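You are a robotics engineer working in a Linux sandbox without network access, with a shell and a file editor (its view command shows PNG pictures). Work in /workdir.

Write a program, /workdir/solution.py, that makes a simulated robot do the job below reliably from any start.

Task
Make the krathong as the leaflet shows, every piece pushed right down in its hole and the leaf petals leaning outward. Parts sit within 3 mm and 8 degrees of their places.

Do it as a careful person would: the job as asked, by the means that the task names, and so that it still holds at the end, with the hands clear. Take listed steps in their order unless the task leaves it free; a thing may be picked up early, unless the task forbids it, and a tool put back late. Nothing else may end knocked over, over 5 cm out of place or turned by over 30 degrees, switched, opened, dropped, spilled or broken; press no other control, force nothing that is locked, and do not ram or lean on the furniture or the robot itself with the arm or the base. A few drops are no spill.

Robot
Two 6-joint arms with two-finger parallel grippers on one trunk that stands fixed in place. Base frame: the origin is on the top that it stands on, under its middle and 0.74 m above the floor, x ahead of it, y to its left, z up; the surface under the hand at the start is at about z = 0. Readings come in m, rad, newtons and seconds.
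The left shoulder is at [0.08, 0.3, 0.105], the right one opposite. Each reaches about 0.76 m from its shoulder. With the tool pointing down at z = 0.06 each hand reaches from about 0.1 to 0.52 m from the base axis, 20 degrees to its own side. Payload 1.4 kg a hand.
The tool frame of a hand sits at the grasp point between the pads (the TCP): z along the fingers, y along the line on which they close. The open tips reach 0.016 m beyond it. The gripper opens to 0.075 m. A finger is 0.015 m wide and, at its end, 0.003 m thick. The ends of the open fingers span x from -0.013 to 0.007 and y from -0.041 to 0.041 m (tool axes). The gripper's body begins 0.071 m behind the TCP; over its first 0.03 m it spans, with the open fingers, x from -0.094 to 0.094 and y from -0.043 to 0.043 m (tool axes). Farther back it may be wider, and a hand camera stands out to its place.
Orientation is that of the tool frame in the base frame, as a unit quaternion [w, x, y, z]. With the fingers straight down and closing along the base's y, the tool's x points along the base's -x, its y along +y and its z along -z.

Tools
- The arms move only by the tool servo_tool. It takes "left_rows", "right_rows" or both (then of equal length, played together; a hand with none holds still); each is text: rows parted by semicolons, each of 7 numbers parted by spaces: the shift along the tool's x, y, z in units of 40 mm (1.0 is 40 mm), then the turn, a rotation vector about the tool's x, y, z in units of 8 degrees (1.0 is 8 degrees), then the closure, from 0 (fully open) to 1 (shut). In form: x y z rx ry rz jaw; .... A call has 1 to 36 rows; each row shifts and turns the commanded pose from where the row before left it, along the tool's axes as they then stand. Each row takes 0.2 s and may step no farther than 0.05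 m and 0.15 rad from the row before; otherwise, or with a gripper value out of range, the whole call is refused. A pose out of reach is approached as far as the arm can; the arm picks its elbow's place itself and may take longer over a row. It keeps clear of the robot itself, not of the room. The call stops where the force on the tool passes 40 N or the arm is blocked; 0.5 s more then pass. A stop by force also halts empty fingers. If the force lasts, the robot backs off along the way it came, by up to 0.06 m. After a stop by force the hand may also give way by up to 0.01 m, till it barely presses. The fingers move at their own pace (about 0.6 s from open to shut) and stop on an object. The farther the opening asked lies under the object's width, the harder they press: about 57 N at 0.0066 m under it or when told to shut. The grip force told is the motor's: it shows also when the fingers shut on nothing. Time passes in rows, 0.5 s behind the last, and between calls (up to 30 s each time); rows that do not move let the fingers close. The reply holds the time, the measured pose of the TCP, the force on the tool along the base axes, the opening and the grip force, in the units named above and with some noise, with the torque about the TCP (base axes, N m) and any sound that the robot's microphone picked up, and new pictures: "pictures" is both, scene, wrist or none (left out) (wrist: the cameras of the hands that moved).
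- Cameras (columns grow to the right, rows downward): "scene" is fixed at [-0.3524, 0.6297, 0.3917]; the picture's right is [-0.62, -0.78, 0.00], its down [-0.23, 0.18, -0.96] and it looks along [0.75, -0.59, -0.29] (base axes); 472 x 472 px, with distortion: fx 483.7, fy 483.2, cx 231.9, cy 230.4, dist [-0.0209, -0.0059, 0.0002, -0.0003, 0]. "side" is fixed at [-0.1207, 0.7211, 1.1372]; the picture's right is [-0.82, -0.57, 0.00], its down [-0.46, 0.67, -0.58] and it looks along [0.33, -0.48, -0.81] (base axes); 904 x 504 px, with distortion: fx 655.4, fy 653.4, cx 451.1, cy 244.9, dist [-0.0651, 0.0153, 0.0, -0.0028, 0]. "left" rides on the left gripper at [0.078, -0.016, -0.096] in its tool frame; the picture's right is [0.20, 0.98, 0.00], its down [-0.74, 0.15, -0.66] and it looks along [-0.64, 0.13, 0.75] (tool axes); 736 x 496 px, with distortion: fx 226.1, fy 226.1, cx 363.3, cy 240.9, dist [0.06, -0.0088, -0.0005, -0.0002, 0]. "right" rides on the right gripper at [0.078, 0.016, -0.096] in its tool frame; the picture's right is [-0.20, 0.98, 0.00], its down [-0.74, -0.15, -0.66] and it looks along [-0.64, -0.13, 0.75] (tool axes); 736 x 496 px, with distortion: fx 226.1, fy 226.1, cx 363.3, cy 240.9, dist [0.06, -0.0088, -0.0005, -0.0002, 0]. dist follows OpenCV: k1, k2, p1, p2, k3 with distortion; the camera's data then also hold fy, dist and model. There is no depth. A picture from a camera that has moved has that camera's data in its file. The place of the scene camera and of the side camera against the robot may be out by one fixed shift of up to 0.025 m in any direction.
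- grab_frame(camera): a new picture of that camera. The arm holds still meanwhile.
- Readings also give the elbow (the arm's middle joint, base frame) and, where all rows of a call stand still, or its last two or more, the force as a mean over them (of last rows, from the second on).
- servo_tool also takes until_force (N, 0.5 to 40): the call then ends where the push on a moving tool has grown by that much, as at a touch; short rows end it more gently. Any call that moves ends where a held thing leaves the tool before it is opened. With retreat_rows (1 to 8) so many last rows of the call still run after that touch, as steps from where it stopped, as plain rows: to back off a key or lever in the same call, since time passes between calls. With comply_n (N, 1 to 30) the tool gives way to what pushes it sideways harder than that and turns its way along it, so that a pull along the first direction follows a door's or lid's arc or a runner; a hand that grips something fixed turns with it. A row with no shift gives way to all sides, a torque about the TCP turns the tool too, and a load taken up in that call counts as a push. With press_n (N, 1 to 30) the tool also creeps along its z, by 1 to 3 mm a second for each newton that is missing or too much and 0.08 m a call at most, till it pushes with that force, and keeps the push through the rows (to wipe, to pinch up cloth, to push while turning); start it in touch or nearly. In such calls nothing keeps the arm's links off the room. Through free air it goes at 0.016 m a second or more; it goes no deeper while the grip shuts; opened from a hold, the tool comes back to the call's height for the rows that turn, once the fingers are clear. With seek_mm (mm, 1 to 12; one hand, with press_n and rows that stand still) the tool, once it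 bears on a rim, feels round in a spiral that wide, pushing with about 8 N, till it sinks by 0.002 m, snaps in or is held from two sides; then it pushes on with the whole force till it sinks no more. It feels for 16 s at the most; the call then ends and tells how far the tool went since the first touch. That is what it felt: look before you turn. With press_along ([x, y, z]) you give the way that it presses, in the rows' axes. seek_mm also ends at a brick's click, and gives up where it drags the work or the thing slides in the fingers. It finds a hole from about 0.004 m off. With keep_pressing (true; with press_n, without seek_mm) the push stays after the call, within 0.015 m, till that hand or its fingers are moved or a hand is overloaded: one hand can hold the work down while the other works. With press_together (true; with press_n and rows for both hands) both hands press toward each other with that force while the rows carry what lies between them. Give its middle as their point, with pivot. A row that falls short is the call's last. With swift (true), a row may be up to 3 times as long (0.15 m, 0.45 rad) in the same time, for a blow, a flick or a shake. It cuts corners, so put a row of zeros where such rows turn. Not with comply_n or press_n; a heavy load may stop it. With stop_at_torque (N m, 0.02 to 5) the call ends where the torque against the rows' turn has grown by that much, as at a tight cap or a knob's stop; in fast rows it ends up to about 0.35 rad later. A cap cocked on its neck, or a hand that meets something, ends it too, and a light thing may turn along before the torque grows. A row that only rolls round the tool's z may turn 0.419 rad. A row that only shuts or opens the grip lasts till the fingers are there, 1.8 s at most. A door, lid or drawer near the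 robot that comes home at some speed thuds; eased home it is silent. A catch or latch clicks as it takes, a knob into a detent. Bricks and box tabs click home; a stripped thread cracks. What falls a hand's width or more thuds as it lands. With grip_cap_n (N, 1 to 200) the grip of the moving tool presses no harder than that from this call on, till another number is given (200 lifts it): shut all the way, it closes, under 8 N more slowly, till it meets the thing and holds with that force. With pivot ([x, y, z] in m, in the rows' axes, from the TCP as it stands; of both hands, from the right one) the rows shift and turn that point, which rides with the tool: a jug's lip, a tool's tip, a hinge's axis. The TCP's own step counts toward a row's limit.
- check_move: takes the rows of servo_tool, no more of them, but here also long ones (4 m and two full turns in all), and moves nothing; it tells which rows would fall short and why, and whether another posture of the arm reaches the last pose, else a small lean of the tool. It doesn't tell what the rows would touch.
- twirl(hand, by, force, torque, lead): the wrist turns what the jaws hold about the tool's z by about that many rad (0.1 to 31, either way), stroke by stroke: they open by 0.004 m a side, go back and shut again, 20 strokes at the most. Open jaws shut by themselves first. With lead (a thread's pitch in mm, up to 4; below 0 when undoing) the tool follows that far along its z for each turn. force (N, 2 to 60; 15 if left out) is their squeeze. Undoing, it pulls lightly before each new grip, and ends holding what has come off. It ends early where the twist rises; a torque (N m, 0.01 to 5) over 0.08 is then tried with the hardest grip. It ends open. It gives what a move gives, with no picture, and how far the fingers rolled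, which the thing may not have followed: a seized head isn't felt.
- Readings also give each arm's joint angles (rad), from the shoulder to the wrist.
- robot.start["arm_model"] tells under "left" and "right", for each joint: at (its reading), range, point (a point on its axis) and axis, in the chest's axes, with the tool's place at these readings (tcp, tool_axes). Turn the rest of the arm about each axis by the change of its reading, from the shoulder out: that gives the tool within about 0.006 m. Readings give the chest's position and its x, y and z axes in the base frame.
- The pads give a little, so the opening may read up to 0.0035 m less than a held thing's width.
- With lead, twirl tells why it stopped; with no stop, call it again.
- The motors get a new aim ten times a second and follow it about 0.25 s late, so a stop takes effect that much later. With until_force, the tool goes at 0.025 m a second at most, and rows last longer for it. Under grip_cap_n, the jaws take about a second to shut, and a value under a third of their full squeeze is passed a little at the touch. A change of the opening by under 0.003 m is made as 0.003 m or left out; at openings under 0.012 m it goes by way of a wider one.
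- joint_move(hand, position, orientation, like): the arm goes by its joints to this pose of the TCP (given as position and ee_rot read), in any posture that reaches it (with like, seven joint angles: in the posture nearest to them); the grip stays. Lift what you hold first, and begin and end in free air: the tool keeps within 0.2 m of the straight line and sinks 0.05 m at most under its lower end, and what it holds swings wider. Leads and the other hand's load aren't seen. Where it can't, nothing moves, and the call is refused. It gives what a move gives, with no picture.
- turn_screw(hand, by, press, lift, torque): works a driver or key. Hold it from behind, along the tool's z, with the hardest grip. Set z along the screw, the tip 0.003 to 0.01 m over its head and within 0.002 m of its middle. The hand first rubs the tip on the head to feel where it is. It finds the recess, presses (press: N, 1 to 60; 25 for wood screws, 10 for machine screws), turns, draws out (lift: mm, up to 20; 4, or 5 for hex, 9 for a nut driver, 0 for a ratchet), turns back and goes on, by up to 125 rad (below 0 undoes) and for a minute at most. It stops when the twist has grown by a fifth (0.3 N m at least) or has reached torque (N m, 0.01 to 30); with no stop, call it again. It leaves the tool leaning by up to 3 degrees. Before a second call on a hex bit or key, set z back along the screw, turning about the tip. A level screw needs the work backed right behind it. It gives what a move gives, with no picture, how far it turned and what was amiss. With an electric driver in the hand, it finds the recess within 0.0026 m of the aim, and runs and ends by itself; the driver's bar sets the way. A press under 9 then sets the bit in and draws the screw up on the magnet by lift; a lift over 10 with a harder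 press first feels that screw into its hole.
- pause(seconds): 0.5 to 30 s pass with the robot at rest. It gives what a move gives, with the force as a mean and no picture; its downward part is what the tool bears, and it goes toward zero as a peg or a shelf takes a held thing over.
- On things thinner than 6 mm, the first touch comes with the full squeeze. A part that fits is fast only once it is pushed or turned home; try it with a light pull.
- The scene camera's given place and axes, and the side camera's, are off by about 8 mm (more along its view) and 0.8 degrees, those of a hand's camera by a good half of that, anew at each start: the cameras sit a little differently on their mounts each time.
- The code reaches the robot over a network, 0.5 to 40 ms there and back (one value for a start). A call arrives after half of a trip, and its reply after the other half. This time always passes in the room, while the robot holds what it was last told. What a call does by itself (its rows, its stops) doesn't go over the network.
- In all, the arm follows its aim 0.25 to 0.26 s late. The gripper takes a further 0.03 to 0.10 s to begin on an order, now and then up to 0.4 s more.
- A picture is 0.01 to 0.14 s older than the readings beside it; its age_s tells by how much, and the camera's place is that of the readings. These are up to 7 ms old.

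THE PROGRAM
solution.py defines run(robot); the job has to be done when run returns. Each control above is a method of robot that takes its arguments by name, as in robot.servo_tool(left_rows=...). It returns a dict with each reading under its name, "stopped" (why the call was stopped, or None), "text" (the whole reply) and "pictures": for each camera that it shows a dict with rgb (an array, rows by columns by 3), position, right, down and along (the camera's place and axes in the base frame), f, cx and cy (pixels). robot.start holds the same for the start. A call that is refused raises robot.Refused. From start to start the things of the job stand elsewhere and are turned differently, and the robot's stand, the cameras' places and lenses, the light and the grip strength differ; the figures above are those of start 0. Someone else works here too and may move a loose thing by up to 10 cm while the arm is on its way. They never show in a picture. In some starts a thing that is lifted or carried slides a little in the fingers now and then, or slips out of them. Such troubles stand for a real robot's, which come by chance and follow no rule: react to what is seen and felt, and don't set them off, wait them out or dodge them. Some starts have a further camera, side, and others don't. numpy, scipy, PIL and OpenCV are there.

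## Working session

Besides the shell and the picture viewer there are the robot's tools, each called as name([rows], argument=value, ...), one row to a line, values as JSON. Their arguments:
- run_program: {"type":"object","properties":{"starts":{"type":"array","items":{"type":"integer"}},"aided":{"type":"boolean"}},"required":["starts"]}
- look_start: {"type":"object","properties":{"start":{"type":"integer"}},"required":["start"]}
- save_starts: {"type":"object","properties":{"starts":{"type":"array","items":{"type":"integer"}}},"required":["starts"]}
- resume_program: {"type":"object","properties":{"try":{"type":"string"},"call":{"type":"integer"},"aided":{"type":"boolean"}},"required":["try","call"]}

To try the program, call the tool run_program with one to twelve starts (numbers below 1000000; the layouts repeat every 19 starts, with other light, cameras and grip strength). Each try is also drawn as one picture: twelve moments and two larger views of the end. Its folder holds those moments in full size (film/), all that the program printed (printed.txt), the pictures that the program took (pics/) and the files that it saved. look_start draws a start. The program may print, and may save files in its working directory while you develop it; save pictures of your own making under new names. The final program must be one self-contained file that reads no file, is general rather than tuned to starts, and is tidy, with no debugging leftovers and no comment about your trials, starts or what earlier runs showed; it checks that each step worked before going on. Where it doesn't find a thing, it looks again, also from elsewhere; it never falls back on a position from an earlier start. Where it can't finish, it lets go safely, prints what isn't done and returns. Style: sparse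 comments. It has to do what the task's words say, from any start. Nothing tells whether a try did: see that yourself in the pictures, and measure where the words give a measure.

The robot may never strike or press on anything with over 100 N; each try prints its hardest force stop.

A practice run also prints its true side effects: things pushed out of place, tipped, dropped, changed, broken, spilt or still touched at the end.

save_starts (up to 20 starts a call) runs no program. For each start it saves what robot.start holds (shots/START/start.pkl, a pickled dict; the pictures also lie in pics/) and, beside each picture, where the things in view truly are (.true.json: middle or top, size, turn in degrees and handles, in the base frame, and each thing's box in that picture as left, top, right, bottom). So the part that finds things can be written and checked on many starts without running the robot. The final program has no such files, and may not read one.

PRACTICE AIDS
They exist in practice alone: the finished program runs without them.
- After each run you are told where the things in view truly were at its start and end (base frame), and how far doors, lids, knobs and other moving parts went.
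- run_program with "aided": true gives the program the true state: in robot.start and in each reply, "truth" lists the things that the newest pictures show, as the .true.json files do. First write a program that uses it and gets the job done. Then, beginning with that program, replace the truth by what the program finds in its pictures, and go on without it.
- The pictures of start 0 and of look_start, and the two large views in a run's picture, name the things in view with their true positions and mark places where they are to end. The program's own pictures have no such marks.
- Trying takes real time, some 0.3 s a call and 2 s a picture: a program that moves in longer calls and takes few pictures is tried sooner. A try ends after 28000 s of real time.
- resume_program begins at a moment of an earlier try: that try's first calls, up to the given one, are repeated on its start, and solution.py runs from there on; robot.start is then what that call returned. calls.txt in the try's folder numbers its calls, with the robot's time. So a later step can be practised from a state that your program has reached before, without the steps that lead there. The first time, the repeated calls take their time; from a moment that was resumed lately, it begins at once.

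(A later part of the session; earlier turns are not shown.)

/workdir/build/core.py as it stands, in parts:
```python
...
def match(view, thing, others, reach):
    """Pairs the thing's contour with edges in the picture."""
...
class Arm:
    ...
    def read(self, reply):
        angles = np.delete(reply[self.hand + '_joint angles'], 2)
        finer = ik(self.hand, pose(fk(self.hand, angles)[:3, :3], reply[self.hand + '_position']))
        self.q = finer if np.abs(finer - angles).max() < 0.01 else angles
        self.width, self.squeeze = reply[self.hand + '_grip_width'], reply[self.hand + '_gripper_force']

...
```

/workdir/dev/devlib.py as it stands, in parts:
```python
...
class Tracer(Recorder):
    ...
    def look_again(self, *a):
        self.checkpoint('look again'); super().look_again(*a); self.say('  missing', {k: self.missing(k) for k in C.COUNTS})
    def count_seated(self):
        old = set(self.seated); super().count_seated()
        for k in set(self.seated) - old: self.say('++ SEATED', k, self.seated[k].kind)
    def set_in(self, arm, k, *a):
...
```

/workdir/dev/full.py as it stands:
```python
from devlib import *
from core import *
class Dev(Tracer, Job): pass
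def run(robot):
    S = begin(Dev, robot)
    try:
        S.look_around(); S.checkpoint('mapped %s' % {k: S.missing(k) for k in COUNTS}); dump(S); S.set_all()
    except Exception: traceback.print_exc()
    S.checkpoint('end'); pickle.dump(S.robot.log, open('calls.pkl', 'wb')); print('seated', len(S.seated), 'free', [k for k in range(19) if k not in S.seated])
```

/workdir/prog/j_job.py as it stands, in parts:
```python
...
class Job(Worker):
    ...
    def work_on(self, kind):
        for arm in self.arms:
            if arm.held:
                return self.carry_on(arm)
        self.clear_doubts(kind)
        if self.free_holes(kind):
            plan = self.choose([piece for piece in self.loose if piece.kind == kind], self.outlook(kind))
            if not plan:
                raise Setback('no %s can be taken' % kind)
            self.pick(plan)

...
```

run_program(starts=[9,1,2,4,12,17])

```text
start 9: the program ran to its end; ended at 120 s after 38 calls; force stops 0; side effects: none; picture: runs/035_start9/film.png
truly, at the start (base frame, m): krathong base middle [0.355, -0.105, 0.02], turned -90.0 degrees; marigold flower middle [0.283, -0.277, 0.032], turned 169.0 degrees; marigold flower middle [0.27, -0.405, 0.035], turned -90.0 degrees; marigold flower middle [0.195, -0.472, 0.023], turned 48.0 degrees; globe amaranth flower middle [0.43, -0.242, 0.022], turned 45.0 degrees; globe amaranth flower middle [0.328, -0.533, 0.031], turned -89.0 degrees; globe amaranth flower middle [0.299, -0.338, 0.031], turned -83.0 degrees; folded leaf petal middle [0.221, 0.318, 0.016], turned -3.0 degrees; folded leaf petal middle [0.277, 0.195, 0.056], turned -90.0 degrees; folded leaf petal middle [0.277, 0.11, 0.056], turned -90.0 degrees; folded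 leaf petal middle [0.347, 0.32, 0.056], turned -131.0 degrees; folded leaf petal middle [0.362, 0.195, 0.056], turned -90.0 degrees; folded leaf petal middle [0.362, 0.11, 0.056], turned -90.0 degrees; folded leaf petal middle [0.438, 0.291, 0.033], turned -115.0 degrees; folded leaf petal middle [0.503, 0.201, 0.013], turned -146.0 degrees; folded leaf petal middle [0.384, 0.039, 0.014], turned 154.0 degrees
truly, at the end (base frame, m): krathong base middle [0.355, -0.105, 0.02], turned -90.0 degrees; marigold flower middle [0.283, -0.277, 0.032], turned 169.0 degrees; marigold flower middle [0.27, -0.405, 0.035], turned -90.0 degrees; marigold flower middle [0.195, -0.472, 0.023], turned 48.0 degrees; globe amaranth flower middle [0.43, -0.242, 0.022], turned 45.0 degrees; globe amaranth flower middle [0.328, -0.533, 0.031], turned -89.0 degrees; globe amaranth flower middle [0.299, -0.338, 0.031], turned -83.0 degrees; folded leaf petal middle [0.221, 0.318, 0.016], turned -3.0 degrees; folded leaf petal middle [0.277, 0.195, 0.056], turned -90.0 degrees; folded leaf petal middle [0.277, 0.11, 0.056], turned -90.0 degrees; folded leaf petal middle [0.347, 0.32, 0.056], turned -131.0 degrees; folded leaf petal middle [0.362, 0.195, 0.056], turned -90.0 degrees; folded leaf petal middle [0.362, 0.11, 0.056], turned -90.0 degrees; folded leaf petal middle [0.438, 0.291, 0.033], turned -115.0 degrees; folded leaf petal middle [0.503, 0.201, 0.013], turned -146.0 degrees; folded leaf petal middle [0.384, 0.039, 0.014], turned 154.0 degrees
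Traceback (most recent call last):
  File "solution.py", line 8, in run
    S.look_around(); S.checkpoint('mapped %s' % {k: S.missing(k) for k in COUNTS}); dump(S); S.set_all()
    ~~~~~~~~~~~~~^^
  File "/workdir/build/v30213004/core.py", line 1529, in look_around
    self.study_base(arm)
    ~~~~~~~~~~~~~~~^^^^^
  File "/workdir/build/v30213004/core.py", line 1427, in study_base
    raise Setback('the base was not found')
core.Setback: the base was not found
seated 0 free [0, 1, 2, 3, 4, 5, 6, 7, 8, 9, 10, 11, 12, 13, 14, 15, 16, 17, 18]

start 1: the program ran to its end; ended at 1912 s after 925 calls; force stops 0; side effects: kr incense1 is still touched; kr incense3 is still touched; picture: runs/035_start1/film.png
truly, at the start (base frame, m): krathong base middle [0.36, -0.003, 0.02], turned -92.0 degrees; marigold flower middle [0.331, -0.378, 0.032], turned -66.0 degrees; marigold flower middle [0.197, -0.337, 0.023], turned 154.0 degrees; marigold flower middle [0.27, -0.385, 0.035], turned -90.0 degrees; globe amaranth flower middle [0.325, -0.158, 0.031], turned -146.0 degrees; globe amaranth flower middle [0.402, -0.448, 0.031], turned 93.0 degrees; globe amaranth flower middle [0.397, -0.266, 0.031], turned 49.0 degrees; folded leaf petal middle [0.213, 0.393, 0.014], turned 148.0 degrees; folded leaf petal middle [0.228, 0.296, 0.016], turned 40.0 degrees; folded leaf petal middle [0.277, 0.21, 0.056], turned -90.0 degrees; folded leaf petal middle [0.371, 0.452, 0.014], turned -59.0 degrees; folded leaf petal middle [0.394, 0.293, 0.016], turned -21.0 degrees; folded leaf petal middle [0.381, 0.139, 0.014], turned 149.0 degrees; folded leaf petal middle [0.481, 0.447, 0.016], turned -130.0 degrees; folded leaf petal middle [0.481, 0.303,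 0.016], turned 4.0 degrees; folded leaf petal middle [0.441, 0.215, 0.033], turned 92.0 degrees
truly, at the end (base frame, m): krathong base middle [0.306, -0.009, 0.02], turned -64.0 degrees; marigold flower middle [0.309, 0.04, 0.046], turned 1.0 degrees; marigold flower middle [0.261, -0.031, 0.046], turned 162.0 degrees; marigold flower middle [0.346, -0.037, 0.046], turned 165.0 degrees; globe amaranth flower middle [0.302, -0.063, 0.045], turned -129.0 degrees; globe amaranth flower middle [0.261, 0.021, 0.045], turned -159.0 degrees; globe amaranth flower middle [0.354, 0.014, 0.045], turned 85.0 degrees; folded leaf petal middle [0.297, 0.452, 0.012], turned 42.0 degrees; folded leaf petal middle [0.159, 0.07, 0.01], turned 64.0 degrees; folded leaf petal middle [0.385, 0.029, 0.067], turned -64.0 degrees; folded leaf petal middle [0.365, 0.49, 0.007], turned -74.0 degrees; folded leaf petal middle [0.394, 0.294, 0.016], turned -20.0 degrees; folded leaf petal middle [0.381, 0.133, 0.011], turned 147.0 degrees; folded leaf petal middle [0.244, -0.073, 0.067], turned 136.0 degrees; folded leaf petal middle [0.238, 0.489, 0.007], turned -149.0 degrees; folded leaf petal middle [0.148, 0.029, 0.004], turned -28.0 degrees
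  call 514 left stopped in row 9 (left hand): the arm was blocked (forearm on something outside); the comm [-0.66  0.41  1.18  1.54  1.18  0.59] [-0. -1.  0.]
seated 10 free [7, 8, 9, 10, 12, 13, 14, 16, 17]

start 2: the program ran to its end; ended at 1648 s after 787 calls; force stops 0; side effects: none; picture: runs/035_start2/film.png
truly, at the start (base frame, m): krathong base middle [0.357, -0.113, 0.02], turned 82.0 degrees; marigold flower middle [0.472, -0.661, 0.019], turned 8.0 degrees; marigold flower middle [0.193, -0.48, 0.023], turned 39.0 degrees; marigold flower middle [0.183, -0.411, 0.023], turned -55.0 degrees; globe amaranth flower middle [0.343, -0.278, 0.031], turned 127.0 degrees; globe amaranth flower middle [0.288, -0.289, 0.031], turned -99.0 degrees; globe amaranth flower middle [0.318, -0.415, 0.031], turned 135.0 degrees; folded leaf petal middle [0.155, 0.261, 0.004], turned 23.0 degrees; folded leaf petal middle [0.18, 0.191, 0.006], turned -2.0 degrees; folded leaf petal middle [0.254, 0.04, 0.014], turned 120.0 degrees; folded leaf petal middle [0.3, 0.255, 0.027], turned 101.0 degrees; folded leaf petal middle [0.362, 0.195, 0.056], turned -90.0 degrees; folded leaf petal middle [0.386, 0.032, 0.012], turned -47.0 degrees; folded leaf petal middle [0.385, 0.269, 0.027], turned 92.0 degrees; folded leaf petal middle [0.447, 0.195, 0.056], turned -90.0 degrees; folded leaf petal middle [0.472, 0.07, 0.028], turned -98.0 degrees
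truly, at the end (base frame, m): krathong base middle [0.357, -0.113, 0.02], turned 82.0 degrees; marigold flower middle [0.406, -0.119, 0.046], turned 41.0 degrees; marigold flower middle [0.339, -0.068, 0.046], turned -149.0 degrees; marigold flower middle [0.328, -0.152, 0.046], turned -36.0 degrees; globe amaranth flower middle [0.378, -0.163, 0.045], turned -146.0 degrees; globe amaranth flower middle [0.304, -0.106, 0.045], turned -20.0 degrees; globe amaranth flower middle [0.391, -0.07, 0.045], turned 134.0 degrees; folded leaf petal middle [0.155, 0.261, 0.004], turned 23.0 degrees; folded leaf petal middle [0.412, -0.043, 0.067], turned -38.0 degrees; folded leaf petal middle [0.314, -0.423, 0.027], turned 97.0 degrees; folded leaf petal middle [0.298, -0.048, 0.067], turned 41.0 degrees; folded leaf petal middle [0.436, -0.154, 0.067], turned -119.0 degrees; folded leaf petal middle [0.162, -0.071, 0.007], turned -45.0 degrees; folded leaf petal middle [0.354, -0.025, 0.067], turned 2.0 degrees; folded leaf petal middle [0.331, -0.197, 0.067], turned 164.0 degrees; folded leaf petal middle [0.27, -0.101, 0.067], turned 84.0 degrees
  call 178 left row 21 (row 21: the arm would meet the other arm; short by 0.011 m and 0.0 rad) [1.2  0.42 1.11 0.92 2.34 1.  ] [-1.  1. -0.]
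  call 646 right row 12 (row 12: the arm would meet the other arm; short by 0.007 m and 0.017 rad) [ 0.93 -0.33  1.44  1.35  2.22  1.16] [0. 0. 1.]
  call 681 right row 2 (row 2: the arm would meet the other arm; short by 0.01 m and 0.017 rad) [ 1.32  0.76  1.22  0.56  1.23 -0.54] [-0. -2.  0.]
  call 710 right row 4 (row 4: the arm would meet the robot's body; short by 0.014 m and 0.035 rad) [ 0.56 -0.28  2.5   1.07  1.3   0.73] [-1. -0. -1.]
  call 724 right row 2 (row 2: the arm would meet the other arm; short by 0.004 m and 0.0 rad) [ 1.31  0.72  1.39  0.33  1.17 -0.46] [-0. -2.  0.]
  call 762 right row 3 (row 3: the arm would meet the other arm; short by 0.008 m and 0.017 rad) [ 1.31  0.85  0.83  1.03  1.49 -0.42] [1. 5. 1.]
  call 764 right row 1 (row 1: the arm would meet the other arm; short by 0.005 m and 0.017 rad) [ 1.31  0.85  0.83  1.03  1.49 -0.42] [-0. -1. -0.]
  call 766 right row 1 (row 1: the arm would meet the other arm; short by 0.004 m and 0.017 rad) [ 1.31  0.86  0.83  1.03  1.49 -0.42] [-0.  1.  1.]
  call 768 right row 1 (row 1: the arm would meet the other arm; short by 0.004 m and 0.017 rad) [ 1.31  0.86  0.82  1.03  1.49 -0.42] [-1. -2. -0.]
Traceback (most recent call last):
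  File "solution.py", line 8, in run
    S.look_around(); S.checkpoint('mapped %s' % {k: S.missing(k) for k in COUNTS}); dump(S); S.set_all()
                                                                                             ~~~~~~~~~^^
  File "/workdir/build/v30213004/core.py", line 2267, in set_all
    self.travel(arm, PARK)
    ~~~~~~~~~~~^^^^^^^^^^^
  File "/workdir/build/v30213004/core.py", line 908, in travel
    raise Setback('no clear way for the %s arm' % arm.hand)
core.Setback: no clear way for the right arm
seated 12 free [10, 12, 14, 15, 16, 17, 18]

start 4: the program ran to its end; ended at 1386 s after 774 calls; force stops 0; side effects: none; picture: runs/035_start4/film.png
truly, at the start (base frame, m): krathong base middle [0.314, -0.085, 0.02], turned -97.0 degrees; marigold flower middle [0.244, -0.293, 0.032], turned -139.0 degrees; marigold flower middle [0.158, -0.348, 0.023], turned 136.0 degrees; marigold flower middle [0.194, -0.444, 0.032], turned -72.0 degrees; globe amaranth flower middle [0.423, -0.257, 0.031], turned 10.0 degrees; globe amaranth flower middle [0.407, -0.478, 0.033], turned -170.0 degrees; globe amaranth flower middle [0.259, -0.418, 0.031], turned 94.0 degrees; folded leaf petal middle [0.141, 0.351, 0.009], turned 79.0 degrees; folded leaf petal middle [0.227, 0.245, 0.056], turned -90.0 degrees; folded leaf petal middle [0.174, 0.082, 0.012], turned 46.0 degrees; folded leaf petal middle [0.312, 0.33, 0.056], turned -90.0 degrees; folded leaf petal middle [0.267, 0.234, 0.013], turned -150.0 degrees; folded leaf petal middle [0.312, 0.16, 0.056], turned -90.0 degrees; folded leaf petal middle [0.385, 0.299, 0.033], turned -122.0 degrees; folded leaf petal middle [0.438, 0.232, 0.016], turned 162.0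 degrees; folded leaf petal middle [0.317, 0.09, 0.011], turned 64.0 degrees
truly, at the end (base frame, m): krathong base middle [0.315, -0.085, 0.02], turned -97.0 degrees; marigold flower middle [0.271, -0.246, 0.032], turned 68.0 degrees; marigold flower middle [0.334, -0.13, 0.046], turned -60.0 degrees; marigold flower middle [0.266, -0.08, 0.046], turned -64.0 degrees; globe amaranth flower middle [0.423, -0.257, 0.031], turned 10.0 degrees; globe amaranth flower middle [0.293, -0.036, 0.045], turned -77.0 degrees; globe amaranth flower middle [0.282, -0.129, 0.045], turned -161.0 degrees; folded leaf petal middle [0.129, 0.341, 0.009], turned 54.0 degrees; folded leaf petal middle [0.193, 0.23, 0.056], turned -101.0 degrees; folded leaf petal middle [0.134, 0.069, 0.012], turned 100.0 degrees; folded leaf petal middle [0.292, 0.296, 0.056], turned -102.0 degrees; folded leaf petal middle [0.229, 0.211, 0.013], turned -161.0 degrees; folded leaf petal middle [0.261, 0.113, 0.062], turned -104.0 degrees; folded leaf petal middle [0.245, 0.218, 0.03], turned 48.0 degrees; folded leaf petal middle [0.396, 0.176, 0.016], turned 151.0 degrees; folded leaf petal middle [0.289, 0.039, 0.005], turned 72.0 degrees
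  call 603 left stopped in row 22 (left hand): the arm was blocked (forearm on something outside); the com [-0.5   0.81  0.94  1.48  0.58  1.41] [-0.  0.  1.]
seated 4 free [0, 3, 6, 7, 8, 9, 10, 11, 12, 13, 14, 15, 16, 17, 18]

start 12: the program ran to its end; ended at 6108 s after 3339 calls; force stops 0; side effects: kr petal4 broken; picture: runs/035_start12/film.png
truly, at the start (base frame, m): krathong base middle [0.302, -0.022, 0.02], turned 92.0 degrees; marigold flower middle [0.403, -0.387, 0.027], turned 97.0 degrees; marigold flower middle [0.27, -0.305, 0.035], turned -90.0 degrees; marigold flower middle [0.222, -0.382, 0.032], turned 174.0 degrees; globe amaranth flower middle [0.476, -0.137, 0.022], turned 151.0 degrees; globe amaranth flower middle [0.384, -0.231, 0.031], turned 1.0 degrees; globe amaranth flower middle [0.271, -0.559, 0.01], turned -6.0 degrees; folded leaf petal middle [0.226, 0.401, 0.013], turned -45.0 degrees; folded leaf petal middle [0.234, 0.306, 0.016], turned 165.0 degrees; folded leaf petal middle [0.207, 0.22, 0.013], turned 154.0 degrees; folded leaf petal middle [0.362, 0.38, 0.056], turned -90.0 degrees; folded leaf petal middle [0.362, 0.295, 0.056], turned -90.0 degrees; folded leaf petal middle [0.393, 0.137, 0.014], turned -119.0 degrees; folded leaf petal middle [0.429, 0.451, 0.014], turned 67.0 degrees; folded leaf petal middle [0.503, 0.285, 0.013], turned 35.0 degrees; folded leaf petal middle [0.447, 0.21, 0.056], turned -90.0 degrees
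truly, at the end (base frame, m): krathong base middle [0.311, -0.041, 0.02], turned 87.0 degrees; marigold flower middle [0.129, -0.162, 0.018], turned -165.0 degrees; marigold flower middle [0.115, 0.065, 0.014], turned 10.0 degrees; marigold flower middle [0.284, -0.082, 0.046], turned -136.0 degrees; globe amaranth flower middle [0.478, -0.171, 0.026], turned -154.0 degrees; globe amaranth flower middle [0.308, -0.153, 0.017], turned -157.0 degrees; globe amaranth flower middle [0.257, -0.038, 0.045], turned -120.0 degrees; folded leaf petal middle [0.351, -0.12, 0.067], turned -153.0 degrees; folded leaf petal middle [0.149, 0.095, 0.02], turned -37.0 degrees; folded leaf petal middle [0.301, 0.047, 0.067], turned 7.0 degrees; folded leaf petal middle [0.291, -0.127, 0.066], turned 168.0 degrees; folded leaf petal middle [0.36, 0.033, 0.067], turned -33.0 degrees; folded leaf petal middle [0.223, -0.036, 0.067], turned 87.0 degrees; folded leaf petal middle [0.247, 0.02, 0.067], turned 47.0 degrees; folded leaf petal middle [0.263, 0.111, 0.007], turned -6.0 degrees; folded leaf petal middle [0.393, -0.076, 0.067], turned -113.0 degrees
  call 452 left stopped in row 19 (left hand): the arm was blocked; the commanded pose is now the measured [-0.58  0.58  0.94  1.49  1.28  1.16] [-1. -0. -1.]
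  call 1091 right row 2 (row 2: joint 4 at its end (1 is at the shoulder); short by 0.005 m and 0.017 rad) [-0.6  -0.43  1.92  1.53  1.62 -0.38] [ 1. -1.  1.]
  call 1958 right row 17 (row 17: the arm can't take that pose from this posture; short by 0.008 m and 0.035 [-0.22 -0.81  1.43  1.21  1.54 -0.2 ] [ 0. -1. -4.]
  call 2734 right row 12 (row 12: the arm can't take that pose from this posture; short by 0.034 m and 0.052 [ 0.45 -1.08  1.88  0.96  1.95  0.08] [-0.  0.  1.]
  call 3104 right stopped in row 13 (right hand): the held thing left the tool; the commanded pose is now th [ 0.13 -0.17  2.21  1.13  1.45  1.69] [0. 1. 2.]
seated 12 free [0, 1, 3, 4, 8, 13, 16]

start 17: the program ran to its end; ended at 1771 s after 994 calls; force stops 0; side effects: kr petal6 is still touched; picture: runs/035_start17/film.png
truly, at the start (base frame, m): krathong base middle [0.277, 0.036, 0.02], turned -94.0 degrees; marigold flower middle [0.243, -0.114, 0.032], turned -157.0 degrees; marigold flower middle [0.138, -0.241, 0.023], turned -173.0 degrees; marigold flower middle [0.154, -0.333, 0.023], turned -41.0 degrees; globe amaranth flower middle [0.416, -0.016, 0.01], turned 135.0 degrees; globe amaranth flower middle [0.288, -0.4, 0.031], turned 143.0 degrees; globe amaranth flower middle [0.411, -0.386, 0.031], turned -1.0 degrees; folded leaf petal middle [0.191, 0.418, 0.024], turned -103.0 degrees; folded leaf petal middle [0.227, 0.345, 0.056], turned -90.0 degrees; folded leaf petal middle [0.182, 0.273, 0.021], turned -74.0 degrees; folded leaf petal middle [0.335, 0.419, 0.026], turned -90.0 degrees; folded leaf petal middle [0.35, 0.342, 0.016], turned 0.0 degrees; folded leaf petal middle [0.251, 0.155, 0.004], turned 132.0 degrees; folded leaf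 petal middle [0.37, 0.499, 0.018], turned 24.0 degrees; folded leaf petal middle [0.449, 0.331, 0.014], turned 162.0 degrees; folded leaf petal middle [0.398, 0.261, 0.056], turned -89.0 degrees
truly, at the end (base frame, m): krathong base middle [0.277, 0.036, 0.02], turned -94.0 degrees; marigold flower middle [0.299, -0.008, 0.046], turned -140.0 degrees; marigold flower middle [0.228, 0.039, 0.046], turned -17.0 degrees; marigold flower middle [0.305, 0.077, 0.046], turned -18.0 degrees; globe amaranth flower middle [0.254, 0.084, 0.045], turned 150.0 degrees; globe amaranth flower middle [0.247, -0.009, 0.045], turned -54.0 degrees; globe amaranth flower middle [0.331, 0.032, 0.045], turned 70.0 degrees; folded leaf petal middle [0.341, -0.026, 0.067], turned -134.0 degrees; folded leaf petal middle [0.299, 0.122, 0.067], turned -14.0 degrees; folded leaf petal middle [0.365, 0.03, 0.067], turned -94.0 degrees; folded leaf petal middle [0.196, 0.071, 0.067], turned 66.0 degrees; folded leaf petal middle [0.35, 0.342, 0.016], turned 0.0 degrees; folded leaf petal middle [0.294, 0.3, 0.228], turned 86.0 degrees; folded leaf petal middle [0.238, 0.115, 0.067], turned 27.0 degrees; folded leaf petal middle [0.449, 0.331, 0.014], turned 162.0 degrees; folded leaf petal middle [0.228, -0.037, 0.067], turned 145.0 degrees
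  call 389 right row 10 (row 10: the arm can't take that pose from this posture; short by 0.018 m and 0.07  [ 0.78 -0.55  0.98  1.11  2.4  -0.04] [-0. -0.  2.]
seated 12 free [7, 11, 13, 15, 16, 17, 18]
```

```bash
cd /workdir
cat > tmp/dg.py <<'EOF'
"""Digest of a run's log: dg.py RUN [from to]"""
import sys,re
a,b=(int(sys.argv[2]),int(sys.argv[3])) if len(sys.argv)>2 else (0,1e9);line=''
for s in open('/workdir/runs/%s/log.txt'%sys.argv[1]):
    m=re.match(r'(\d+) +(.*)',s)
    if not m: continue
    n,t=int(m[1]),m[2]
    if not a<=n<=b or t.startswith('fix'): continue
    t=re.sub(r' \(\d+ s\)','',t);t=re.sub(r' +',' ',t)
    for x,y in (('marigold','mar'),('amaranth','ama'),('petal','pet'),('incense','inc'),('candle','can'),(' by left',' L'),(' by right',' R'),('== ',''),('SETBACK ',''),('work_on ',''),('carry_on ',''),(' tilt ',' t'),(' lean ',' l'),(' risk ',' r'),(' cost ',' c'),('closed ','cl '),('True ',''),("'",''),('++ SEATED','++')): t=t.replace(x,y)
    if t.startswith('closer'): t='closer '+t[t.index(') [')+2:]
    if t.startswith('cl '): t='cl '+t[7:]
    if t.startswith('pick') or t.startswith('look again'): print(line);line=''
    line+=' |%d %s'%(n,t)
print(line)
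EOF
python tmp/dg.py 035_start1;python tmp/dg.py 035_start4
```

```text
 |86 mapped {mar: np.int64(0), ama: np.int64(0), pet: np.int64(0), can: np.int64(0), inc: np.int64(0)}
 |86 pick mar [ 0.19 -0.34 0.02] t0 R l-17 r0.1 c0.4 |97 cl s31.5/7.2 p30.7/3.7 s30.7/3.3 |100 set mar in 1 R |123 ++ 1 mar
 |124 pick mar [ 0.27 -0.39 0.04] t0 R l-17 r0.1 c0.6 |134 cl s31.8/4.2 p31.2/2.3 s31.2/2.6 |138 set mar in 2 R |160 ++ 2 mar
 |161 pick mar [ 0.33 -0.38 0.03] t0 R l-24 r0.2 c0.7 |172 cl s32.0/8.3 p31.0/2.6 s31.0/3.4 |175 set mar in 0 R |197 ++ 0 mar
 |198 pick ama [ 0.32 -0.16 0.03] t1 R l-13 r0.1 c0.5 |210 cl s20.3/6.6 p20.0/5.4 s20.0/5.8 |213 set ama in 5 R |235 ++ 5 ama
 |236 pick ama [ 0.4 -0.45 0.03] t0 R l-18 r0.2 c0.7 |247 cl s22.2/1.4 p22.2/1.9 s22.2/1.5 |250 set ama in 4 R |272 ++ 4 ama
 |273 pick ama [ 0.39 -0.27 0.03] t1 R l-33 r0.1 c0.8 |284 cl s22.2/10.1 p21.0/2.5 s21.0/3.7 |287 set ama in 3 R |309 ++ 3 ama
 |310 pick pet [0.27 0.21 0.06] t0 L l-31 r0.1 c1.7 |320 cl s42.5/1.6 p42.8/2.2 s42.8/2.1 |324 set pet in 6 L |346 ++ 6 pet
 |347 pick pet [0.43 0.22 0.03] t76 L l38 r0.5 c5.0 |360 cl s42.3/7.3 p41.5/3.1 s41.5/3.6 |363 upright pet L l41 swing 49 t34 c7.5 at [0.25 0.19] |371 lean now 38 |372 upright pet L l38 swing 38 t34 c4.5 at [0.25 0.19] |380 lean now 27 |381 upright pet L l27 swing 35 t34 c3.0 at [0.25 0.24] |390 lean now 21 |391 lay down pet L |405 !!!! BUG /devlib.py", line 120, in look_closer |405 !! bug < 
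 |406 pick pet [0.47 0.45 0.02] t106 L l55 r1.5 c5.5 |418 cl s41.5/5.0 p41.0/3.4 s41.0/3.3 |421 set pet in 11 L |444 ++ 11 pet
 |445 pick pet [0.22 0.3 0.02] t107 L l-127 r0.6 c6.6 |457 cl s41.0/3.2 p41.0/3.5 s41.0/3.7 |460 lay down pet L |476 !!!! BUG /devlib.py", line 120, in look_closer |476 !! bug < 
 |477 pick pet [0.38 0.14 0.02] t93 L l-78 r1.6 c5.7 |492 cl s38.0/3.6 p38.0/3.4 s38.0/3.2 |495 !! the pet has left the fingers < pick check_hold |504 !!!! BUG /devlib.py", line 120, in look_closer |504 !! bug < 
 |505 pick pet [0.36 0.45 0.02] t95 L l61 r1.5 c6.0 |507 !! the pet is not where it was < pick refit |518 !!!! BUG /devlib.py", line 120, in look_closer |518 !! bug < 
 |519 pick pet [0.2 0.4 0.02] t94 L l-86 r1.7 c5.8 |531 cl s42.8/6.0 p42.3/3.7 s42.3/3.3 |534 upright pet L l-84 swing -60 t34 c1.4 at [0.27 0.41] |546 !! the pet has left the fingers < upright check_hold |555 !!!! BUG /devlib.py", line 120, in look_closer |555 !! bug < 
 |556 pick pet [0.47 0.3 0.02] t107 L l86 r3.8 c8.0 |568 cl s41.0/5.3 p40.8/4.1 s40.8/3.7 |571 upright pet L l85 swing 69 t41 c1.5 at [0.26 0.42] |583 !! the pet has left the fingers < upright check_hold |592 closer [(pet, 0.00, 18), (pet, 0.79, 88), (pet, 0.85, 110)] |600 !!!! BUG /devlib.py", line 120, in look_closer |600 !! bug < 
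 |601 pick can [ 0.43 -0.21 0.06] t0 R l-28 r0.1 c0.6 |611 cl s12.3/17.5 p12.3/18.4 |615 set can in 15 R |635 ++ 15 can
 |636 pick inc [ 0.43 -0.33 0.07] t1 R l-31 r0.1 c0.4 |647 cl s3.7/22.7 p3.7/22.6 |651 set inc in 18 R |676 ++ 18 inc
 |677 pick inc [ 0.43 -0.39 0.07] t2 R l-33 r0.1 c0.5 |689 cl s4.0/20.9 p4.0/20.5 |693 set inc in 17 R |742 !!!! BUG /devlib.py", line 120, in look_closer |742 !! bug < 
 |743 pick inc [ 0.44 -0.27 0.07] t1 R l-31 r0.1 c0.6 |754 cl s3.7/18.9 p3.7/18.5 |758 set inc in 17 R |898 !! the base or a rack has been moved < set_in check_hold fix |899 set inc in 17 R |904 !! the base or a rack has been moved < set_in locate check_hold fix |905 set inc in 16 R |908 !! the base or a rack has been moved < set_in check_hold fix |909 set inc in 16 R |911 !! the base or a rack has been moved < set_in check_hold fix |912 set inc in 16 R |914 !! the base or a rack has been moved < set_in check_hold fix |915 set inc in 16 R |917 !! the base or a rack has been moved < set_in check_hold fix |918 set inc in 16 R |920 !! the base or a rack has been moved < set_in check_hold fix |921 set inc in 16 R |923 !! the base or a rack has been moved < set_in check_hold fix |925 end
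 |84 mapped {mar: np.int64(0), ama: np.int64(0), pet: np.int64(1), can: np.int64(0), inc: np.int64(0)}
 |84 pick mar [ 0.19 -0.45 0.03] t0 R l-17 r0.2 c0.5 |94 cl s33.0/8.9 p30.7/2.9 s30.7/3.6 |97 set mar in 1 R
 |150 pick mar [ 0.26 -0.08 0.05] t2 R l-13 r0.2 c0.5 |162 cl s34.2/1.2 p29.8/4.8 s29.8/4.9 |170 set mar in 1 R |192 ++ 1 mar
 |193 pick mar [ 0.24 -0.29 0.03] t0 R l-14 r0.3 c0.6 |200 !! the mar is not where it was < pick refit |208 !!!! BUG /devlib.py", line 120, in look_closer |208 !! bug < 
 |209 pick mar [ 0.16 -0.35 0.02] t0 R l-13 r0.4 c0.7 |219 cl s33.8/12.9 p30.7/3.8 s30.7/3.6 |222 set mar in 2 R |263 ++ 2 mar
 |264 look again |264 !! no clear way for the left arm < clear_doubts look_again travel
 |264 look again |264 !! no clear way for the left arm < clear_doubts look_again travel
 |264 look again |264 !! no clear way for the left arm < clear_doubts look_again travel
 |264 look again |264 !! no clear way for the left arm < clear_doubts look_again travel
 |264 look again |264 !! no clear way for the left arm < clear_doubts look_again travel
 |264 look again |264 !! no clear way for the left arm < clear_doubts look_again travel
 |264 look again |264 !! no clear way for the left arm < clear_doubts look_again travel
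 |264 look again |264 !! no clear way for the left arm < clear_doubts look_again travel
 |264 look again |264 !! no clear way for the left arm < clear_doubts look_again travel
 |264 pick ama [ 0.26 -0.42 0.03] t0 R l-11 r0.1 c0.4 |274 cl s21.7/9.9 p20.6/3.9 s20.6/3.6 |277 set ama in 5 R |329 ++ 5 ama
 |330 pick ama [ 0.41 -0.48 0.03] t0 R l18 r0.4 c1.1 |343 cl s23.6/0.5 p23.6/1.1 s23.6/0.9 |346 set ama in 4 R |372 ++ 4 ama
 |373 pick ama [ 0.42 -0.26 0.03] t0 R l-48 r0.8 c1.7 |375 !! the ama is not where it was < pick refit |388 !!!! BUG /devlib.py", line 120, in look_closer |388 !! bug <  |409 !!!! BUG /devlib.py", line 120, in look_closer |409 !! bug < 
 |410 look again |452 !!!! BUG look again); super().look_again(*a); self.say( missing, {k: self.missing(k) for k in C.COUNTS}) |452 !! bug < 
 |452 look again |497 !!!! BUG look again); super().look_again(*a); self.say( missing, {k: self.missing(k) for k in C.COUNTS}) |497 !! bug < 
 |497 look again |551 !!!! BUG look again); super().look_again(*a); self.say( missing, {k: self.missing(k) for k in C.COUNTS}) |551 !! bug < 
 |551 look again |590 !!!! BUG look again); super().look_again(*a); self.say( missing, {k: self.missing(k) for k in C.COUNTS}) |590 !! bug < 
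 |590 look again |633 !!!! BUG look again); super().look_again(*a); self.say( missing, {k: self.missing(k) for k in C.COUNTS}) |633 !! bug < 
 |633 look again |676 !!!! BUG look again); super().look_again(*a); self.say( missing, {k: self.missing(k) for k in C.COUNTS}) |676 !! bug < 
 |676 pick pet [0.38 0.3 0.03] t77 L l-62 r0.5 c3.7 |689 cl s42.8/1.8 p39.4/4.7 s39.4/4.4 |692 upright pet L l-62 swing -22 t20 c1.1 at [0.22 0.12] |694 !! the base or a rack has been moved < upright check_hold fix |695 upright pet L l-62 swing -22 t20 c1.1 at [0.22 0.12] |697 !! the base or a rack has been moved < upright check_hold fix |698 upright pet L l-62 swing -22 t20 c1.1 at [0.22 0.12] |700 !! the base or a rack has been moved < upright check_hold fix |701 upright pet L l-62 swing -22 t20 c1.1 at [0.22 0.12] |703 !! the base or a rack has been moved < upright check_hold fix |704 upright pet L l-62 swing -22 t20 c1.1 at [0.22 0.12] |706 !! the base or a rack has been moved < upright check_hold fix |707 upright pet L l-62 swing -22 t20 c1.1 at [0.22 0.12] |709 !! the base or a rack has been moved < upright check_hold fix |710 upright pet L l-62 swing -22 t20 c1.1 at [0.22 0.12] |712 !! the base or a rack has been moved < upright check_hold fix |713 upright pet L l-62 swing -22 t20 c1.1 at [0.22 0.12] |715 !! the base or a rack has been moved < upright check_hold fix |716 upright pet L l-62 swing -22 t20 c1.1 at [0.22 0.12] |718 !! the base or a rack has been moved < upright check_hold fix |719 upright pet L l-62 swing -22 t20 c1.1 at [0.22 0.12] |721 !! the base or a rack has been moved < upright check_hold fix |722 upright pet L l-61 swing -21 t20 c1.1 at [0.22 0.12] |724 !! the base or a rack has been moved < upright check_hold fix |725 upright pet L l-61 swing -21 t20 c1.1 at [0.22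 0.12] |727 !! the base or a rack has been moved < upright check_hold fix |728 upright pet L l-62 swing -22 t20 c1.1 at [0.22 0.12] |730 !! the base or a rack has been moved < upright check_hold fix |731 upright pet L l-61 swing -21 t20 c1.1 at [0.22 0.12] |733 !! the base or a rack has been moved < upright check_hold fix |734 upright pet L l-61 swing -21 t20 c1.1 at [0.22 0.12] |736 !! the base or a rack has been moved < upright check_hold fix |737 upright pet L l-62 swing -22 t20 c1.1 at [0.22 0.12] |739 !! the base or a rack has been moved < upright check_hold fix |740 upright pet L l-62 swing -30 t27 c1.1 at [0.23 0.19] |742 !! the base or a rack has been moved < upright check_hold fix |743 upright pet L l-61 swing -29 t27 c1.0 at [0.23 0.19] |745 !! the base or a rack has been moved < upright check_hold fix |746 upright pet L l-61 swing -29 t27 c1.0 at [0.23 0.19] |748 !! the base or a rack has been moved < upright check_hold fix |749 upright pet L l-62 swing -30 t27 c1.0 at [0.23 0.19] |751 !! the base or a rack has been moved < upright check_hold fix |752 upright pet L l-62 swing -30 t27 c1.0 at [0.23 0.19] |754 !! the base or a rack has been moved < upright check_hold fix |755 upright pet L l-62 swing -30 t27 c1.1 at [0.23 0.19] |757 !! the base or a rack has been moved < upright check_hold fix |758 upright pet L l-62 swing -30 t27 c1.1 at [0.23 0.19] |760 !! the base or a rack has been moved < upright check_hold fix |761 upright pet L l-62 swing -30 t27 c1.1 at [0.23 0.19] |763 !! the base or a rack has been moved < upright check_hold fix |764 upright pet L l-62 swing -30 t27 c1.1 at [0.23 0.19] |766 !! the base or a rack has been moved < upright check_hold fix |767 upright pet L l-62 swing -30 t27 c1.1 at [0.23 0.19] |769 !! the base or a rack has been moved <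 upright check_hold fix |770 upright pet L l-62 swing -30 t27 c1.1 at [0.23 0.19] |772 !! the base or a rack has been moved < upright check_hold fix |774 end
```

```bash
cd /workdir; python - <<'EOF'
s=open('tmp/dg.py').read()
s=s.replace("    if t.startswith('pick') or t.startswith('look again'): print(line);line=''\n    line+=' |%d %s'%(n,t)",
"""    if t.startswith('mapped'): t=re.sub(r'np.int64|[()]','',t)
    key=re.sub(r'[-\\d.]','',t)
    if key in recent[-2:] and key in recent[-4:-2] and not t.startswith(('pick','cl','++')): recent.append(key);line+='.';continue
    recent.append(key)
    if t.startswith('pick') or t.startswith('look again'): print(line);line=''
    line+=' |%d %s'%(n,t[:110])""").replace("line=''\nfor","line='';recent=[]\nfor")
open('tmp/dg.py','w').write(s)
EOF
grep -A14 -m1 "BUG" runs/035_start1/log.txt | cut -c1-170; grep -A14 -m3 "BUG" runs/035_start4/log.txt | tail -12| cut -c1-170; grep -h -A12 BUG runs/035_start*/log.txt | grep Error | sort | uniq -c; awk '$1>=347 && $1<=390' runs/035_start1/log.txt | cut -c1-150;  awk '$1>=519 && $1<=590 && /fix/' runs/035_start1/log.txt | cut -c1-150
```

```text
405 !!!! BUG /devlib.py", line 120, in look_closer
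    super().look_closer(spot, *a, **k); self.say('  closer', spot.round(3), a, [(p.kind[:3], '%.2f' % p.quality, int(np.degrees(np.arccos(p.T[2, 2].clip(-1, 1))))) for p 
    ~~~~~~~~~~~~~~~~~~~^^^^^^^^^^^^^^^
  File "/workdir/build/v30213004/core.py", line 1516, in look_closer
    self.update(views, P[norm((P - spot)[:, :2]) < radius])
    ~~~~~~~~~~~^^^^^^^^^^^^^^^^^^^^^^^^^^^^^^^^^^^^^^^^^^^^
  File "/workdir/build/v30213004/core.py", line 1498, in update
    self.loose += [piece] * piece.sure
                  ~~~~~~~~^~~~~~~~~~~~
TypeError: can't multiply sequence by non-int of type 'numpy.bool'

405 !! SETBACK bug < 
406 == pick petal [0.47 0.45 0.02] tilt 106 by left  lean 55 risk 1.5 cost 5.5 (1102 s)
408   fix pet q0.86 moved [-3.1 0.7 1.2|0.9 -0.4 -0.4] dr 2.1
413   fix pet q0.82 moved [0.5 0.2 0.8|0.0 0.3 -0.5] dr 1.3
  File "/workdir/build/v30213004/core.py", line 1516, in look_closer
    self.update(views, P[norm((P - spot)[:, :2]) < radius])
    ~~~~~~~~~~~^^^^^^^^^^^^^^^^^^^^^^^^^^^^^^^^^^^^^^^^^^^^
  File "/workdir/build/v30213004/core.py", line 1498, in update
    self.loose += [piece] * piece.sure
                  ~~~~~~~~^~~~~~~~~~~~
TypeError: can't multiply sequence by non-int of type 'numpy.bool'

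409 !! SETBACK bug < 
410 == look again (1044 s)
452 !!!! BUG 'look again'); super().look_again(*a); self.say('  missing', {k: self.missing(k) for k in C.COUNTS})
                                   ~~~~~~~~~~~~~~~~~~^^^^
     63 TypeError: can't multiply sequence by non-int of type 'numpy.bool'
347 == pick petal [0.43 0.22 0.03] tilt 76 by left  lean 38 risk 0.5 cost 5.0 (949 s)
349   fix pet q0.75 moved [-0.3 -0.2 -0.5|-0.4 0.6 -0.1] dr 2.0
354   fix pet q0.66 moved [-2.5 -0.5 -0.6|-0.7 2.7 -1.0] dr 0.5
360   closed petal True s42.3/7.3 p41.5/3.1 s41.5/3.6
362   fix pet q0.55 moved [0.4 -0.7 3.4|-0.2 -1.4 -2.1] dr 0.0 w41.5 f3.2 l41
363 == upright petal by left lean 41 swing 49 tilt 34 cost 7.5 at [0.25 0.19] (983 s)
365   fix pet q0.75 moved [0.1 -0.2 -0.1|-0.2 -0.1 -0.2] dr 1.5 w41.5 f3.5 l41
371   fix pet q0.84 moved [0.1 -6.5 3.2|-46.0 -1.5 1.0] dr 0.0 w41.5 f3.2 l38
371   lean now 38
372 == upright petal by left lean 38 swing 38 tilt 34 cost 4.5 at [0.25 0.19] (1014 s)
374   fix pet q0.81 moved [0.0 0.0 0.3|0.0 -0.0 0.1] dr 1.6 w41.5 f3.1 l38
380   fix pet q0.25 moved [-0.2 -3.4 -1.8|-27.2 0.3 1.4] dr 0.0 w41.5 f3.2 l27
380   lean now 27
381 == upright petal by left lean 27 swing 35 tilt 34 cost 3.0 at [0.25 0.24] (1037 s)
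383   fix pet q0.72 moved [0.4 -0.6 1.1|-3.8 -0.6 1.7] dr 1.5 w41.5 f2.9 l31
390   fix pet q0.48 moved [-0.9 -5.0 4.4|-29.8 3.9 4.6] dr 0.0 w41.5 f2.8 l21
390   lean now 21
521   fix pet q0.90 moved [2.6 0.9 0.3|0.0 0.6 0.9] dr 1.0
526   fix pet q0.92 moved [0.2 -0.1 0.3|0.4 -0.0 0.3] dr 0.8
533   fix pet q0.82 moved [-1.1 -2.4 0.3|-2.6 2.8 -10.5] dr 0.0 w42.3 f3.6 l-84
538   fix pet q0.82 moved [-0.1 0.2 0.0|0.2 -0.0 -0.0] dr 1.3 w42.3 f3.1 l-84
558   fix pet q0.93 moved [-0.5 -0.8 -2.6|0.1 0.3 1.0] dr 1.0
562   fix pet q0.88 moved [-0.1 -0.3 -0.3|0.2 -0.1 -0.4] dr 0.4
570   fix pet q0.87 moved [0.1 -1.1 -1.3|-0.1 -0.3 8.3] dr 0.0 w40.8 f4.4 l85
574   fix pet q0.76 moved [-0.4 -0.1 -0.4|0.6 -0.0 -0.9] dr 2.0 w40.8 f3.7 l85
```

```bash
cd /workdir; cat tmp/fits.py; python - <<'EOF'
import cv2,glob,numpy as np
fs=[f for f in sorted(glob.glob('/workdir/runs/035_start1/fits/*.jpg')) if any(a<=int(f[-9:-5])<=b for a,b in ((347,390),(477,495),(519,546),(556,583)))]
ims=[cv2.imread(f) for f in fs]
while len(ims)%7: ims.append(ims[0]*0)
cv2.imwrite('/workdir/tmp/m.png',np.vstack([np.hstack(ims[k:k+7]) for k in range(0,len(ims),7)]))
EOF
```

```text
import sys,glob,cv2,numpy as np,os
d=glob.glob('/workdir/runs/%s*'%sys.argv[1])[0];a,b=int(sys.argv[2]),int(sys.argv[3]);cols=int(sys.argv[4]) if len(sys.argv)>4 else 6
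ims=[cv2.imread(f) for f in sorted(glob.glob(d+'/fits/*.jpg')) if a<=int(os.path.basename(f)[:4])<=b]
while len(ims)%cols: ims.append(ims[0]*0)
cv2.imwrite('/workdir/tmp/m.png',np.vstack([np.hstack(ims[k:k+cols]) for k in range(0,len(ims),cols)]));print(len(ims))
```

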